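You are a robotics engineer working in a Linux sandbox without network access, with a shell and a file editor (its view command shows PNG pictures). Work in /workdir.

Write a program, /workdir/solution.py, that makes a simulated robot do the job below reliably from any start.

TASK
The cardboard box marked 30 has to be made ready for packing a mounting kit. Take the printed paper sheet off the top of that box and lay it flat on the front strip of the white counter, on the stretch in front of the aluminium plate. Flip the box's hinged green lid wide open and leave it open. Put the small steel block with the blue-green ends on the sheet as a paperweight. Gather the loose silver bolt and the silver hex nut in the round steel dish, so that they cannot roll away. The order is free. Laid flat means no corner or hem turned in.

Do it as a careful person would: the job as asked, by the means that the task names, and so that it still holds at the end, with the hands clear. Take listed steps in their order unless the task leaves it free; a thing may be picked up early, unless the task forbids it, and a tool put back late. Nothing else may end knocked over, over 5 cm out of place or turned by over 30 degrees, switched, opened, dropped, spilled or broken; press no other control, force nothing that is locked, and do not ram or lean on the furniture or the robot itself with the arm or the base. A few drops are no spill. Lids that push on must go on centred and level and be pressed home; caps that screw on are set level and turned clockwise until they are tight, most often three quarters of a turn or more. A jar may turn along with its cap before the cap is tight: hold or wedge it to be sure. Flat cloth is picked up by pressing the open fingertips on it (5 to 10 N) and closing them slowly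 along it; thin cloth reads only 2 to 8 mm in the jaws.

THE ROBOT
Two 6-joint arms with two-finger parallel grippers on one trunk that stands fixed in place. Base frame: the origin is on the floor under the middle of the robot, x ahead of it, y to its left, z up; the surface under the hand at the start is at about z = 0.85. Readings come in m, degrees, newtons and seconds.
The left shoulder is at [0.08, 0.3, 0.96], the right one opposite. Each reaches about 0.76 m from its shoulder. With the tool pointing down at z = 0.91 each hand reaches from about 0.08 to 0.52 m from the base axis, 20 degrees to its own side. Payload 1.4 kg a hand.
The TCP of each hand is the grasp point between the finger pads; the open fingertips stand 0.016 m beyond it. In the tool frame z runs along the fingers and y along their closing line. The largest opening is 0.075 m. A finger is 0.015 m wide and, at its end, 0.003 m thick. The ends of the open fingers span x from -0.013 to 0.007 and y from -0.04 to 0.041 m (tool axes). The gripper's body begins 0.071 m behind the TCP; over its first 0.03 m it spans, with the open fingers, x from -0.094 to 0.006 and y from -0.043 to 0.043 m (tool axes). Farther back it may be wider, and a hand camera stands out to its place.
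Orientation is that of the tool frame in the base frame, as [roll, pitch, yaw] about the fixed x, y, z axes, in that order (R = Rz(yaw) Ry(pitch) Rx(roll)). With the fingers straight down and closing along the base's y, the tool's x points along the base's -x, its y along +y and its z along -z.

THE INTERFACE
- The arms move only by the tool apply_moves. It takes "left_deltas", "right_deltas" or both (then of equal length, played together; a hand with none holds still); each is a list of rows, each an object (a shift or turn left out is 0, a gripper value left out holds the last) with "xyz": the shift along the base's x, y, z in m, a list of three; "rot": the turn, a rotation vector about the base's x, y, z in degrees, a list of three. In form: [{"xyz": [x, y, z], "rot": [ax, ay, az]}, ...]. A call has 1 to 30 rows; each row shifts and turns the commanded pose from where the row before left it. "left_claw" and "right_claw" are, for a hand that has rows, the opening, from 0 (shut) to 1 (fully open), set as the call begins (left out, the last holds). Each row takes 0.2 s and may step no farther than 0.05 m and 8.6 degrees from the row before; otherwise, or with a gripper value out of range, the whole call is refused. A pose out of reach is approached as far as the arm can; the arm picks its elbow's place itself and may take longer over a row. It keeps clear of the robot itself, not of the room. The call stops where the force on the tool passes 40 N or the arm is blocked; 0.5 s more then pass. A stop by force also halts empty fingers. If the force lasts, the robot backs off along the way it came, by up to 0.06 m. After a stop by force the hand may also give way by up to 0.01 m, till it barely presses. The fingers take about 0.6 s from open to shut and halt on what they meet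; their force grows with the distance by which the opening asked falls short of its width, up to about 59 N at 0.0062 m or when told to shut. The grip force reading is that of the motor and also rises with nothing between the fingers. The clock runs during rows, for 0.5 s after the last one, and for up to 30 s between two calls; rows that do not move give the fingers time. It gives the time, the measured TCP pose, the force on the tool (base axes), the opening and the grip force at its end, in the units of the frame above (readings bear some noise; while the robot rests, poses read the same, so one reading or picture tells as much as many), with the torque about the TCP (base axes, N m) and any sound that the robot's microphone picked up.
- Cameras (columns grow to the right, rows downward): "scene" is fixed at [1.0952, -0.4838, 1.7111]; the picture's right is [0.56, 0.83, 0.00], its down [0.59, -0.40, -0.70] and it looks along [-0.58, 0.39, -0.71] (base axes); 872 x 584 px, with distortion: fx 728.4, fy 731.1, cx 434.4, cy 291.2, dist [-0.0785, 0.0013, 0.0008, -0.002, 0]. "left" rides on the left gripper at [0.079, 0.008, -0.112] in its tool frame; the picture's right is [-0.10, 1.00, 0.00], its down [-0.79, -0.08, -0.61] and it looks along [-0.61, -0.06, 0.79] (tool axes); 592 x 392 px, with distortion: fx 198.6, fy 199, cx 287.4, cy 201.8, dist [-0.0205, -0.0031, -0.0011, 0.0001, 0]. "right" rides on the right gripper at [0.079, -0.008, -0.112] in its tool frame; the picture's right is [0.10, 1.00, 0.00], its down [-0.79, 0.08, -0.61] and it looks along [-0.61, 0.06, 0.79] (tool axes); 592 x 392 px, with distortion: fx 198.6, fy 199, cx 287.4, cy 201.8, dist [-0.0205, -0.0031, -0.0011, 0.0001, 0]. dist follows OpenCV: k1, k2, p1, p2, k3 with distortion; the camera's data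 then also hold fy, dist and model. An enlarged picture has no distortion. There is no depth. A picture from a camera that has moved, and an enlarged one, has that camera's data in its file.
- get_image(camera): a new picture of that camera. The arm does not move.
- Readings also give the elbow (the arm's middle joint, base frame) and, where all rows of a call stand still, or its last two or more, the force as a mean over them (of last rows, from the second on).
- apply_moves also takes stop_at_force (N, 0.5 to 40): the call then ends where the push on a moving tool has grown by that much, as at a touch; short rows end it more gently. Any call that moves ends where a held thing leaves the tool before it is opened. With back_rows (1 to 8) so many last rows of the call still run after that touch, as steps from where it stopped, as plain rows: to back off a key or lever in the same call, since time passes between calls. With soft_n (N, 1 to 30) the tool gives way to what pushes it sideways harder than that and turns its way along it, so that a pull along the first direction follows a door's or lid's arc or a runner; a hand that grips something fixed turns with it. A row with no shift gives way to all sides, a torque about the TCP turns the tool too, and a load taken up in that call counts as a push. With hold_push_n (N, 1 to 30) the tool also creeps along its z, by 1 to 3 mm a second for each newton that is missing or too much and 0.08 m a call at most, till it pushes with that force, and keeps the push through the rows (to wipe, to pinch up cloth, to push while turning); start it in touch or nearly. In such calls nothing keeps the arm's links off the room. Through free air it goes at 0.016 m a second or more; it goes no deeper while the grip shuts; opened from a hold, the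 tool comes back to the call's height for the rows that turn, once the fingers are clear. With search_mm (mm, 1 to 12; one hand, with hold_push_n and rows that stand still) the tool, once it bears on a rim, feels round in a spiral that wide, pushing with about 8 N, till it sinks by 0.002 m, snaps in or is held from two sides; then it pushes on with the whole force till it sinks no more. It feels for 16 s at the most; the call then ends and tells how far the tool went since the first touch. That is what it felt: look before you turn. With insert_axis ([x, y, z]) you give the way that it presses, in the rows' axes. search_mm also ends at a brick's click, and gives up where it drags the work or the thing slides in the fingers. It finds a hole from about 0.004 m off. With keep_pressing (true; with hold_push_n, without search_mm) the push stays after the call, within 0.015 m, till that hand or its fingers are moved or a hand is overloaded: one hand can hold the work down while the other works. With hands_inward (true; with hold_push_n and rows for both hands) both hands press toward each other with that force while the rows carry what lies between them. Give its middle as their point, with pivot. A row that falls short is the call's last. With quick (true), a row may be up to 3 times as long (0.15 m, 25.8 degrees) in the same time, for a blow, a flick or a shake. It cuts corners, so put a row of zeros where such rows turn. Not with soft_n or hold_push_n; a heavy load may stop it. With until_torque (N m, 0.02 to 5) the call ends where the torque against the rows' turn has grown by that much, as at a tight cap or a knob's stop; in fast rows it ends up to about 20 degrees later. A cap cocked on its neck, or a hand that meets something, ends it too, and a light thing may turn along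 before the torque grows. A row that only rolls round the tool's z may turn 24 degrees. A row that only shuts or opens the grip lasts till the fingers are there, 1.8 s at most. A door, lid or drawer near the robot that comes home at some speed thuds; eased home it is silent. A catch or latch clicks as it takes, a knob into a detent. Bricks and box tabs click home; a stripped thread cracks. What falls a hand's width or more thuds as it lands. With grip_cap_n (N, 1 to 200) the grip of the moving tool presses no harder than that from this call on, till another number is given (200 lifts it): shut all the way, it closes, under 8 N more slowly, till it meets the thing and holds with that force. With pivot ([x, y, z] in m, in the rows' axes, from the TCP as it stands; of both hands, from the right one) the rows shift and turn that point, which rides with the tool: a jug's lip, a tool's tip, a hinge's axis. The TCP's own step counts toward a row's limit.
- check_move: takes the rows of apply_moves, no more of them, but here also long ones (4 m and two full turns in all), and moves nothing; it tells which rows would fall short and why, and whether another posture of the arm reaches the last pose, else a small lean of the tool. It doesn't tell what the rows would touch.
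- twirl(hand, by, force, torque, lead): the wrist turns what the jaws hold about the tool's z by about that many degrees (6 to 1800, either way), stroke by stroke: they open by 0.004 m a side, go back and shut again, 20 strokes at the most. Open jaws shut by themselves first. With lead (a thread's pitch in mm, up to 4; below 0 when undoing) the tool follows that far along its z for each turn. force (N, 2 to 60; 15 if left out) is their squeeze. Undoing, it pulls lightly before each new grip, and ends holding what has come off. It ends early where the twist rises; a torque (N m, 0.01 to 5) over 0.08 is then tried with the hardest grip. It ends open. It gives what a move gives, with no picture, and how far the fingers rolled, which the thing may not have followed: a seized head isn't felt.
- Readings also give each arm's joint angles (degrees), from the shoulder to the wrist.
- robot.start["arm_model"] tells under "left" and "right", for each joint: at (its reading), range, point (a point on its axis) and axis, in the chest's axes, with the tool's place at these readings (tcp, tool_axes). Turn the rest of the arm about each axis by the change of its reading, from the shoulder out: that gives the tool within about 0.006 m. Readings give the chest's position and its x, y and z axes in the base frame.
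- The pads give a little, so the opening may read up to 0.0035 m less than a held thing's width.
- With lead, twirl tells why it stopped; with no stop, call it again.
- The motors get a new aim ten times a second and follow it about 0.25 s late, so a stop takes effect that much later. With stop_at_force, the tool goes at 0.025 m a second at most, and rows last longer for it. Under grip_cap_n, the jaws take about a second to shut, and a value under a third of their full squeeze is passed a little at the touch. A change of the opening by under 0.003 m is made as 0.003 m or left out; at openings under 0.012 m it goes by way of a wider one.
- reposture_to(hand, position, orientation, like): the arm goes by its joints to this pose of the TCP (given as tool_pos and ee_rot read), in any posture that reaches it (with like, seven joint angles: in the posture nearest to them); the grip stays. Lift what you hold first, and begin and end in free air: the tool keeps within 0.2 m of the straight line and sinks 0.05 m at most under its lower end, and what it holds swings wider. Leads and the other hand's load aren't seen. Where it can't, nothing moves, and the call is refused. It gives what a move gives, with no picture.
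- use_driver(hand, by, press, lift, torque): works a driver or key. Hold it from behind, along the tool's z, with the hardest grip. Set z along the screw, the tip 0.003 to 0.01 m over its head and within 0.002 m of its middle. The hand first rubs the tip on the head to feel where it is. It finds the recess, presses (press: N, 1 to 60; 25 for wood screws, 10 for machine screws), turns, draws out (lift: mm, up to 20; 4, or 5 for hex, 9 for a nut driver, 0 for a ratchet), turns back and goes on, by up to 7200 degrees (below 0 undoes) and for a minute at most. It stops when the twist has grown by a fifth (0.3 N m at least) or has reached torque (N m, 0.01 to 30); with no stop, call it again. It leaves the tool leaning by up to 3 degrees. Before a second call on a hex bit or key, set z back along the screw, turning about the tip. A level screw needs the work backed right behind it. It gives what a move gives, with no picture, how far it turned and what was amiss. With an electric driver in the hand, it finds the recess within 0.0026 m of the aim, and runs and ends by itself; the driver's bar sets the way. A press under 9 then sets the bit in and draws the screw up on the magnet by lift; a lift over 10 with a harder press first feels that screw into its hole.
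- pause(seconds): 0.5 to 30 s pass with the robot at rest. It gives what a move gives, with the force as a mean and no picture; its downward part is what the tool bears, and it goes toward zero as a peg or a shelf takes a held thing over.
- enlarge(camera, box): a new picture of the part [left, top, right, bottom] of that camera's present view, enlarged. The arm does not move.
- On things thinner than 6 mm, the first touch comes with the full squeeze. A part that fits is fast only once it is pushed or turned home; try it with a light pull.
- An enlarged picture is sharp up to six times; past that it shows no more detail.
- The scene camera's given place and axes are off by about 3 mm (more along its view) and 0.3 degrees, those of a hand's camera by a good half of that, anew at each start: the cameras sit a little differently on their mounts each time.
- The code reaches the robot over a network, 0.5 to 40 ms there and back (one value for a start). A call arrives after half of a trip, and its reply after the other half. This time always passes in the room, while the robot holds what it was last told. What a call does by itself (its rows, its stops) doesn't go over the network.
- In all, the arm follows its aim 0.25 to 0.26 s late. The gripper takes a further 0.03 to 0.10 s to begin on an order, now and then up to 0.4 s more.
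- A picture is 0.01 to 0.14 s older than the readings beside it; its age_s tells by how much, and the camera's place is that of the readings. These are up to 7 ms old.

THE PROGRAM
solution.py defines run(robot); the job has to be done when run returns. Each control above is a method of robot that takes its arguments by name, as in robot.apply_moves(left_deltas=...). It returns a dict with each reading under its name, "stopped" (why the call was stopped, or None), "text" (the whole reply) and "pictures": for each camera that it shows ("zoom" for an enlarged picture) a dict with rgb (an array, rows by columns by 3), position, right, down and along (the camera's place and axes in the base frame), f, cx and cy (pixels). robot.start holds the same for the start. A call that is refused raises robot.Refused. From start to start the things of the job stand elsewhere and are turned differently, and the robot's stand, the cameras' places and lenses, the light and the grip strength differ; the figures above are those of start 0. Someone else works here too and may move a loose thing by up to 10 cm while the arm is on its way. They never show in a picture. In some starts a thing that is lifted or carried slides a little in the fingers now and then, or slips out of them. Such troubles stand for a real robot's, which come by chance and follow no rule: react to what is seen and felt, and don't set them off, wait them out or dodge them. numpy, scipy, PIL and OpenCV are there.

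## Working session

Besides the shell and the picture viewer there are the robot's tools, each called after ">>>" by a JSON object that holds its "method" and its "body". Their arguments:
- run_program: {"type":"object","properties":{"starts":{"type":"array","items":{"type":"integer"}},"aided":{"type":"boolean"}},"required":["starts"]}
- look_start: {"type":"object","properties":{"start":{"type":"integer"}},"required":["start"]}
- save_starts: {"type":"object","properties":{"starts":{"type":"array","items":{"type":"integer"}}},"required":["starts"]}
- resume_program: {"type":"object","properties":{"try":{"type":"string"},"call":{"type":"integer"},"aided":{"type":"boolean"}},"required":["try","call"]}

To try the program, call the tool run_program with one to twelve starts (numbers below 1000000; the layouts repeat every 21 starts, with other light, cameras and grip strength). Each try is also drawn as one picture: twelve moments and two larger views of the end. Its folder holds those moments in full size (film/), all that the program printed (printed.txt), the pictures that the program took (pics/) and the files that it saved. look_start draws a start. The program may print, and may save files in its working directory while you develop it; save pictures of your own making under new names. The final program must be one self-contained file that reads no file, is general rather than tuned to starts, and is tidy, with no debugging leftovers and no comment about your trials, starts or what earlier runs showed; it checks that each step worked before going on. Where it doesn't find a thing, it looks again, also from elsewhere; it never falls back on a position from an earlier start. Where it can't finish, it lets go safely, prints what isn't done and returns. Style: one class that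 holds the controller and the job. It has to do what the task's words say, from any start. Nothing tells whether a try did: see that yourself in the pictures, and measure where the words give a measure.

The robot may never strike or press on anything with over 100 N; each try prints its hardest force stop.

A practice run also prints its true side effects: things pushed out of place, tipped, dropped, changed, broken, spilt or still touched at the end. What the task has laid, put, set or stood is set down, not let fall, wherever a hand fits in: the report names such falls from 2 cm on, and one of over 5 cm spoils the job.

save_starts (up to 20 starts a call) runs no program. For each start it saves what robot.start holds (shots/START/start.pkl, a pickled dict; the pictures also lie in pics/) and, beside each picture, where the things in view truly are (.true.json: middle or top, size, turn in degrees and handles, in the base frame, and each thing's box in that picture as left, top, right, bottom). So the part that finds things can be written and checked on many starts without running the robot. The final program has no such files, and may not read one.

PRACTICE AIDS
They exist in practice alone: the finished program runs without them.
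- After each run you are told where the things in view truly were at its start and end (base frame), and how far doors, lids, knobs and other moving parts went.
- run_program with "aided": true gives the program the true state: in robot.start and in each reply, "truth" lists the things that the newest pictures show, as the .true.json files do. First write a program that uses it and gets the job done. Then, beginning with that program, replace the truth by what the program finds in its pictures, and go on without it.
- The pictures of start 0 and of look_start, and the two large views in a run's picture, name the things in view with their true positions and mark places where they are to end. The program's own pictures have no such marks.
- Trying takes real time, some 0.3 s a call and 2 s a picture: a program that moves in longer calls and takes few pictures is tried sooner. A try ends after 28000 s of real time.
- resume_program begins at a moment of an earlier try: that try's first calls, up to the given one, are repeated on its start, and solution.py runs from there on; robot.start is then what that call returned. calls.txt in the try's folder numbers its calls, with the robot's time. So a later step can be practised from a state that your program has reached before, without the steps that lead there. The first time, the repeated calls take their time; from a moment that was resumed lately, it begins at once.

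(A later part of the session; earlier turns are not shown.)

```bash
        """The pose, with one finger above the other, that puts a point of the tool at a place of the box's frame."""
        return self.things["box"] @ frame(np.array(place), attitude(-yaw * SIDE[hand], pitch, 90 * SIDE[hand]), anchor)

    def sheet_laid(self):
        sheet = self.find("sheet")
        x, y, _ = inside(self.bench, outside(sheet, lattice([-1, 1], [-1, 1], [0]) * [SHEET_DEPTH / 2, SHEET_WIDTH / 2, 0])).T
        return sheet[2, 3] < COUNTER + 0.01 and x.min() > -0.36 and x.max() < -0.115 and -0.18 < y.mean() < 0.05

    def plan_layout(self, hand):
        """The cost and the tool's pose for laying the sheet on the freest spot in front of the plate."""
        x, y, yaw = lattice(np.arange(-0.29, -0.185, 0.01), np.arange(-0.09, 0.021, 0.01), (0, 12, 24)).T
        centres = outside(self.bench, np.column_stack([x, y, 0 * x])) * [1, 1, 0] + COUNTER * UP
        axes = self.bench[:3, :3] @ attitude(-yaw * SIDE[hand], 55, 90 * SIDE[hand])
        grips = centres + turn(UP, heading(self.bench) + (10 - yaw) * SIDE[hand]) @ [-0.032, 0, 0.02]
        poses = frame(grips, axes, TIP)
        swept = lattice(np.linspace(-0.06, 0.13, 20), np.linspace(-0.09, 0.09, 19), [0]) @ self.bench[:3, :3].T
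        crowded = self.relief(centres[:, None] + swept, ["box"]).max(1)
        costs = self.rate(hand, [poses, moved(poses, -0.04 * AHEAD)], 0.02) + 20000 * crowded
        costs += 200 * np.hypot(x + 0.22, y + 0.02) + 0.3 * np.abs(yaw - 10)
        return costs.min(), poses[costs.argmin()]

    def overhang(self, hand):
        """Look at the sheet on the box and return how far its edge juts out in front."""
        view = self.look(hand, self.things["sheet"][:3, 3], 0.1)
        score, sheet = spot_print(view, SHEET_PRINT, self.things["sheet"][:3, 3], 0.04)
        if score < 0.45:
            raise RuntimeError("the sheet is not where it was")
        self.things["sheet"] = sheet
        return -BOX_DEPTH / 2 - inside(self.things["box"], outside(sheet, [-SHEET_DEPTH / 2, 0, 0]))[0]

    def slide_sheet(self, hand):
        """Stroke the sheet forward with the upper finger's pad until its edge can be gripped."""
        pad, front = TIP + FULL / 2 * SIDE[hand] * LEFT, -BOX_DEPTH / 2
        lane = inside(self.things["box"], self.things["sheet"][:3, 3])[1]

        def above(depth, height):
            return self.at_box(hand, [front + depth, lane, height], 42, pad)

        self.travel(hand, above(-0.03, 0.06), FULL)
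        self.follow(hand, [above(0, 0.04)])
        self.align(hand, [(SHEET_PRINT, self.things["sheet"])])
        for _ in range(6):
            missing = OVERHANG - self.overhang(hand)
            if missing < 0.006:
                return
            self.settle(hand, above(0.04, 0.025))
            self.nudge(hand, (0.002 - inside(self.things["box"], outside(self.pose(hand), pad))[2] - 0.008) * UP)
            self.touch(hand, 0.02)
            depth = inside(self.things["box"], outside(self.pose(hand), pad))[0] - front
            self.nudge(hand, -min(missing, depth - 0.017) * self.things["box"][:3, 0], 0.005)
            self.nudge(hand, 0.045 * UP)
            self.follow(hand, [above(0, 0.04)])
        raise RuntimeError("the sheet does not slide")

    def lay_sheet(self):
        self.find("block")
        hand = self.box_hand()
        cost, layout = self.plan_layout(hand)
        self.slide_sheet(hand)

        def by_edge(depth, height, pitch=78):
            edge = inside(self.things["box"], outside(self.things["sheet"], [-SHEET_DEPTH / 2, 0, 0]))
            return self.at_box(hand, [edge[0] + depth, edge[1], height], pitch)

        self.follow(hand, [by_edge(-0.03, 0.02, 50), by_edge(-0.02, 0.0)], opening=FULL)
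        self.grip(hand, 0.036)
        self.align(hand)
        self.settle(hand, by_edge(-0.01, -0.002))
        lag = (self.aim[hand] - self.pose(hand))[:3, 3]
        self.follow(hand, [moved(by_edge(0.02, -0.002), lag)], 0.008)
        self.held[hand] = "sheet"
        self.grip(hand, 0)
        self.check_hold(hand)
        self.follow(hand, [by_edge(0.01, 0.012), by_edge(-0.05, 0.008), by_edge(-0.09, -0.012, 68)], 0.01)
        self.settle(hand, layout, 0.005, 0.01)
        self.check_hold(hand)
        del self.held[hand]
        self.things["sheet"] = frame([*outside(layout, TIP)[:2], COUNTER] + 0.032 * AHEAD)
        loose = self.aim[hand] @ frame(0.011 * SIDE[hand] * LEFT)
        self.follow(hand, [loose] * 3, opening=0.022)
        steep = moved(loose, -0.01 * AHEAD, turn(loose[:3, 0] * SIDE[hand], 25))
        self.follow(hand, [steep, moved(steep, -0.035 * AHEAD)], 0.01)

    # --- lid

    def see_lid(self, hand):
        box = self.things["box"]
        return lid_angle(self.look(hand, outside(box, [0, 0, 0.01]), 0.15), box)

    def lid_open(self):
        box = self.things["box"]
        return lid_angle(self.look("scene", outside(box, [0.05, 0, 0]), 0.17), box) > 140

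    def open_lid(self):
        hand = self.box_hand()
        lane = 0.035

        def round_hinge(angle, radius, pitch):
            place = inside(self.things["box"], outside(hinged(self.things["box"], angle), [-radius, lane, 0]))
            return self.at_box(hand, place, pitch, yaw=12)

        self.travel(hand, round_hinge(15, 0.17, 70), 0)
        self.follow(hand, [round_hinge(1, 0.15, 80)])
        self.align(hand)
        angle = self.see_lid(hand)
        if angle < 20:
            self.settle(hand, round_hinge(angle - 4, 0.125, 80))
            lag = (self.aim[hand] - self.pose(hand))[:3, 3]
            self.follow(hand, [moved(round_hinge(angle - 4.5, 0.106, 80), lag)], 0.004)
            self.follow(hand, [moved(round_hinge(a, 0.104, 80), lag) for a in np.arange(angle, 41, 4)], 0.003)
            self.follow(hand, [round_hinge(42, 0.14, 80), round_hinge(25, 0.16, 80), round_hinge(5, 0.155, 80)], 0.01)
            self.align(hand)
            angle = self.see_lid(hand)
            if angle < 20:
                raise RuntimeError("the fingertip did not catch the lid")
        self.settle(hand, round_hinge(min(angle - 10, 25) / 2.5, 0.135, 85))
        self.follow(hand, [round_hinge(*each) for each in (
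            (min(angle - 10, 25) / 2, 0.085, 85), (25, 0.08, 85), (45, 0.075, 85), (70, 0.07, 85), (90, 0.065, 85),
            (110, 0.06, 80), (125, 0.055, 75), (140, 0.045, 68), (149, 0.04, 62))], 0.008)
        self.nudge(hand, [-0.02, 0, 0.04])

    # --- block

    def sheet_weighted(self):
        x, y, _ = np.abs(inside(self.find("sheet"), self.find("block")[:3, 3]))
        return self.things["sheet"][2, 3] < COUNTER + 0.01 and x < 0.025 and y < 0.05

    def weight_sheet(self):
        goals = np.array([[*self.things["sheet"][:2, 3], COUNTER + 0.005, 0]])
        hand = self.pick("block", goals)
        self.set_down(hand, self.carry(hand, goals, 0.03))

    # --- the whole job

    def achieve(self, done, act):
        """Act until a fresh look shows that a step is done; tell whether it is."""
        for attempt in range(TRIES + 1):
            try:
                self.withdraw()
                if self.bench is None:
                    self.bench = self.find("box")
                if done():
                    return True
                if attempt < TRIES:
                    act()
            except (RuntimeError, self.robot.Refused) as trouble:
                print(f"Starting a step afresh: {trouble}.")
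        return False

    def steps(self):
        return [("the bolt is not in the dish", partial(self.stowed, "bolt"), partial(self.stow, "bolt")),
                ("the nut is not in the dish", partial(self.stowed, "nut"), partial(self.stow, "nut")),
                ("the sheet does not lie in front of the plate", self.sheet_laid, self.lay_sheet),
                ("the lid is not wide open", self.lid_open, self.open_lid),
                ("the block is not on the sheet", self.sheet_weighted, self.weight_sheet)]

    def run(self):
        for _, done, act in self.steps():
            self.achieve(done, act)


def run(robot):
    Job(robot).run()
EOF
python - <<'EOF'
s=open('/workdir/job.py').read()
s=s.replace("frame([*centre[:2], 0.97] + [0, 0, 0] if False else np.array([centre[0] - 0.02, centre[1], 0.97]), attitude(bearing, 25))","frame(np.array([*centre[:2], 0.97]), attitude(bearing, 25))")
open('/workdir/job.py','w').write(s)
EOF
cat > devjob.py <<'EOF'
import sys,pickle,time,os,traceback,json; sys.path.insert(0,'/workdir')
import job
from job import *
NAMES={'nut':'nut','bolt':'bolt','block':'small sample block','dish':'steel parts dish','sheet':'printed paper sheet','box':'white cardboard box','lid':'white cardboard box lid'}
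def mm(v): return '['+' '.join(f'{x*1000:.0f}' for x in np.ravel(v))+']'
class Proxy:
    def __init__(s,r):
        s.r=r; s.Refused=r.Refused; s.T={}; s.n=0; s.pics=[]; s.start=r.start; s.resumed='arm_model' not in r.start; s.fresh=None
        if s.resumed:
            n=os.getcwd().split('start')[-1]; s.start=pickle.load(open(f'/workdir/tmp/start{n}.pkl','rb'))
            s.fresh=r.pause(seconds=0.5)
        else:
            n=os.getcwd().split('start')[-1]; pickle.dump({k:v for k,v in r.start.items() if k!='truth'},open(f'/workdir/tmp/start{n}.pkl','wb'))
        s.note(r.start)
    def note(s,rep):
        for t in rep.get('truth',[]): s.T[t['name']]=t
    def __getattr__(s,name):
        def f(**k):
            rep=getattr(s.r,name)(**k); s.n+=1; s.note(rep); s.last=rep; return rep
        return f
class Dev(Job):
    only=None
    def __init__(s,robot):
        s.f=open('log.txt','w'); s.views=[]; s.t0=time.time()
        super().__init__(Proxy(robot))
        if s.robot.fresh:
            s.now.update(s.robot.fresh); s.aim={h:s.pose(h) for h in HANDS}
    def log(s,*a,show=False):
        print(f'#{s.robot.n}',*a,file=s.f,flush=True)
        if show: print(f'#{s.robot.n}',*a)
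    def true(s,kind): return s.robot.T.get(NAMES[kind])
    def follow(s,hand,poses,step=0.02,opening=None):
        who=[f.name for f in traceback.extract_stack()[-4:-1] if f.name not in('nudge','wrap')][-1]
        try: super().follow(hand,poses,step,opening)
        finally:
            p=s.pose(hand); s.log(' ',who,hand[0],'aim',mm(s.aim[hand][:3,3]),'at',' '.join(f'{x*1000:.1f}' for x in p[:3,3]),'op %.1f'%(1000*s.now[hand+'_opening']),'F',np.round(s.now[hand+'_contact_force']).astype(int))
    def look(s,camera,point,radius):
        v=super().look(camera,point,radius); pic=s.robot.last['pictures']['zoom']
        s.views.append(dict(n=s.robot.n,camera=camera,who=[f.name for f in traceback.extract_stack()[-5:-1]],jpg=cv2.imencode('.png',pic['rgb'])[1],projection=v.projection,hidden=np.packbits(np.isnan(v.grey)),point=point,radius=radius,
            truth={k:s.true(k) for k in NAMES},things=dict(s.things),pose=s.pose(camera) if camera in HANDS else None))
        return v
    def glimpse(s,camera,kind,centre,radius):
        out=super().glimpse(camera,kind,centre,radius); t=s.true(kind); s.views[-1].update(kind=kind,centre=centre,search=radius)
        s.log('glimpse',camera,kind,radius,'; '.join(f'{sc:.2f} {mm(p[:3,3])} {heading(p):.0f}' for sc,p in out[:3]),'| true',t and (mm(t['centre']),t.get('yaw')))
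        return out
    def align(s,hand,prints=()):
        try: super().align(hand,prints)
        finally: s.log('align',hand,mm(s.error[hand][:3,3]),np.round(Rotation.from_matrix(s.error[hand][:3,:3]).as_rotvec(degrees=True),1))
    def overhang(s,hand):
        o=super().overhang(hand); t=s.true('sheet'); s.log('overhang',mm(o),'yaw %.1f'%heading(s.things['sheet']),t and (mm(t['centre']),t.get('lies_open')),s.true('box') and mm(s.true('box')['centre'])); return o
    def plan_grasp(s,kind,goals):
        h,g=super().plan_grasp(kind,goals); s.log('grasp',kind,h,mm(g[:3,3]),'tilt %.0f lean %.0f yaw %.0f'%(np.degrees(np.arccos(-g[2,2])),np.degrees(np.arcsin(g[2,1])),heading(g)),show=True); return h,g
    def achieve(s,done,act):
        name=getattr(act,'__name__',None) or act.args[0]
        if s.only and name not in s.only: return True
        ok=super().achieve(done,act); s.log('STEP',name,ok,'t=%.0f real=%.0f'%(s.now['clock'],time.time()-s.t0),show=True); return ok
    def withdraw(s):
        e=sys.exc_info()[1]; super().withdraw()
    def finish(s):
        pickle.dump(s.views,open('views.pkl','wb'))
def main(robot,cls=Dev,only=None):
    d=cls(robot); d.only=only
    def pr(*a): d.log(*a,show=True)
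    job.print=pr
    try: d.run()
    finally: d.finish()
EOF
cat > solution.py <<'EOF'
import sys; sys.path.insert(0,'/workdir')
import devjob
def run(robot): devjob.main(robot,only=('bolt','nut'))
EOF
python -c "import job"; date
```

```text
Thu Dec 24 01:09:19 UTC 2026
```

>>> {"method": "run_program", "body": {"starts": [0], "aided": true}}

```text
start 0: the program ran to its end; ended at 87 s after 76 calls; force stops 0; side effects: none; picture: runs/016_start0/film.png
truly, at the start (base frame, m): printed paper sheet middle [0.645, 0.045, 0.918], its own corners [[0.591, 0.128, 0.918], [0.592, -0.037, 0.92], [0.699, -0.037, 0.918], [0.698, 0.128, 0.919]], 100% lying open; counter front strip top [0.405, 0.07, 0.85], turned -90.0 degrees; white cardboard box lid middle [0.641, 0.045, 0.916], turned to -0.0 degrees (shut 0.0, open 165.0); small sample block middle [0.428, 0.288, 0.859], turned -81.0 degrees; bolt middle [0.521, -0.231, 0.859], turned 53.0 degrees; parts dish top [0.351, -0.146, 0.864], turned -12.0 degrees; nut middle [0.509, 0.024, 0.854], turned 159.0 degrees; steel parts dish middle [0.351, -0.146, 0.871], turned -12.0 degrees; dark laptop ctrl key middle [0.668, 0.31, 0.868], slid to -0.0 (shut 0.0, open 0.002); dark laptop alt key middle [0.668, 0.327, 0.868], slid to -0.0 (shut 0.0, open 0.002); dark laptop left key middle [0.669, 0.292, 0.868], slid to -0.0 (shut 0.0, open 0.002); dark laptop up key middle [0.67, 0.274, 0.868], slid to -0.0 (shut 0.0, open 0.002); dark laptop down key middle [0.67, 0.256, 0.868], slid to -0.0 (shut 0.0, open 0.002); dark laptop right key middle [0.671, 0.238, 0.868], slid to -0.0 (shut 0.0, open 0.002); dark laptop space key middle [0.665, 0.388, 0.868], slid to -0.0 (shut 0.0, open 0.002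); dark laptop slash key middle [0.687, 0.306, 0.868], slid to -0.0 (shut 0.0, open 0.002)
truly, at the end (base frame, m): printed paper sheet middle [0.645, 0.045, 0.918], its own corners [[0.591, 0.128, 0.918], [0.592, -0.037, 0.92], [0.699, -0.037, 0.918], [0.698, 0.128, 0.919]], 100% lying open; counter front strip top [0.405, 0.07, 0.85], turned -90.0 degrees; white cardboard box lid middle [0.641, 0.045, 0.916], turned to -0.0 degrees (shut 0.0, open 165.0); small sample block middle [0.428, 0.288, 0.859], turned -81.0 degrees; bolt middle [0.521, -0.231, 0.859], turned 53.0 degrees; parts dish top [0.351, -0.146, 0.864], turned -12.0 degrees; nut middle [0.35, -0.15, 0.868], turned 117.0 degrees; steel parts dish middle [0.351, -0.146, 0.871], turned -12.0 degrees; grey laptop network plug middle [0.595, -0.527, 0.862], turned 1.0 degrees; demo flyer middle [0.385, -0.73, 0.85], its own corners [[0.3, -0.827, 0.85], [0.448, -0.842, 0.85], [0.47, -0.633, 0.85], [0.322, -0.618, 0.85]], 100% lying open; dark laptop space key middle [0.665, 0.388, 0.868], slid to -0.0 (shut 0.0, open 0.002); dark laptop alt key middle [0.668, 0.327, 0.868], slid to -0.0 (shut 0.0, open 0.002); suction tool middle [0.67, -0.192, 1.026], turned 87.0 degrees; dark laptop ctrl key middle [0.668, 0.31, 0.868], slid to -0.0 (shut 0.0, open 0.002); dark laptop alt key middle [0.663, 0.448, 0.868], slid to -0.0 (shut 0.0, open 0.002); grey laptop ctrl key middle [0.622, -0.562, 0.873], slid to -0.0 (shut 0.0, open 0.002)
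truly, parts that move: white cardboard box lid turns from 0 (shut) to 165 (open) degrees: -0 at the start, -0 to -0 on the way, -0 at the end; dark laptop ctrl key slides from 0 (shut) to 2 (open) mm: -0 at the start, -0 to -0 on the way, -0 at the end; dark laptop alt key slides from 0 (shut) to 2 (open) mm: -0 at the start, -0 to -0 on the way, -0 at the end; dark laptop left key slides from 0 (shut) to 2 (open) mm: -0 at the start, -0 to -0 on the way, -0 at the end; dark laptop up key slides from 0 (shut) to 2 (open) mm: -0 at the start, -0 to -0 on the way, -0 at the end; dark laptop down key slides from 0 (shut) to 2 (open) mm: -0 at the start, -0 to -0 on the way, -0 at the end; dark laptop right key slides from 0 (shut) to 2 (open) mm: -0 at the start, -0 to -0 on the way, -0 at the end; dark laptop space key slides from 0 (shut) to 2 (open) mm: -0 at the start, -0 to -0 on the way, -0 at the end
#10 Starting a step afresh: no hand can take the bolt to its place.
#12 Starting a step afresh: no hand can take the bolt to its place.
#14 Starting a step afresh: no hand can take the bolt to its place.
#16 Starting a step afresh: no hand can take the bolt to its place.
#18 Starting a step afresh: no hand can take the bolt to its place.
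#20 STEP bolt False t=12 real=64
#23 grasp nut left [501 27 867] tilt 25 lean 0 yaw 150
#43 Starting a step afresh: the nut is not between the fingers.
#48 grasp nut left [526 91 867] tilt 25 lean 0 yaw 180
#76 STEP nut True t=87 real=205
```

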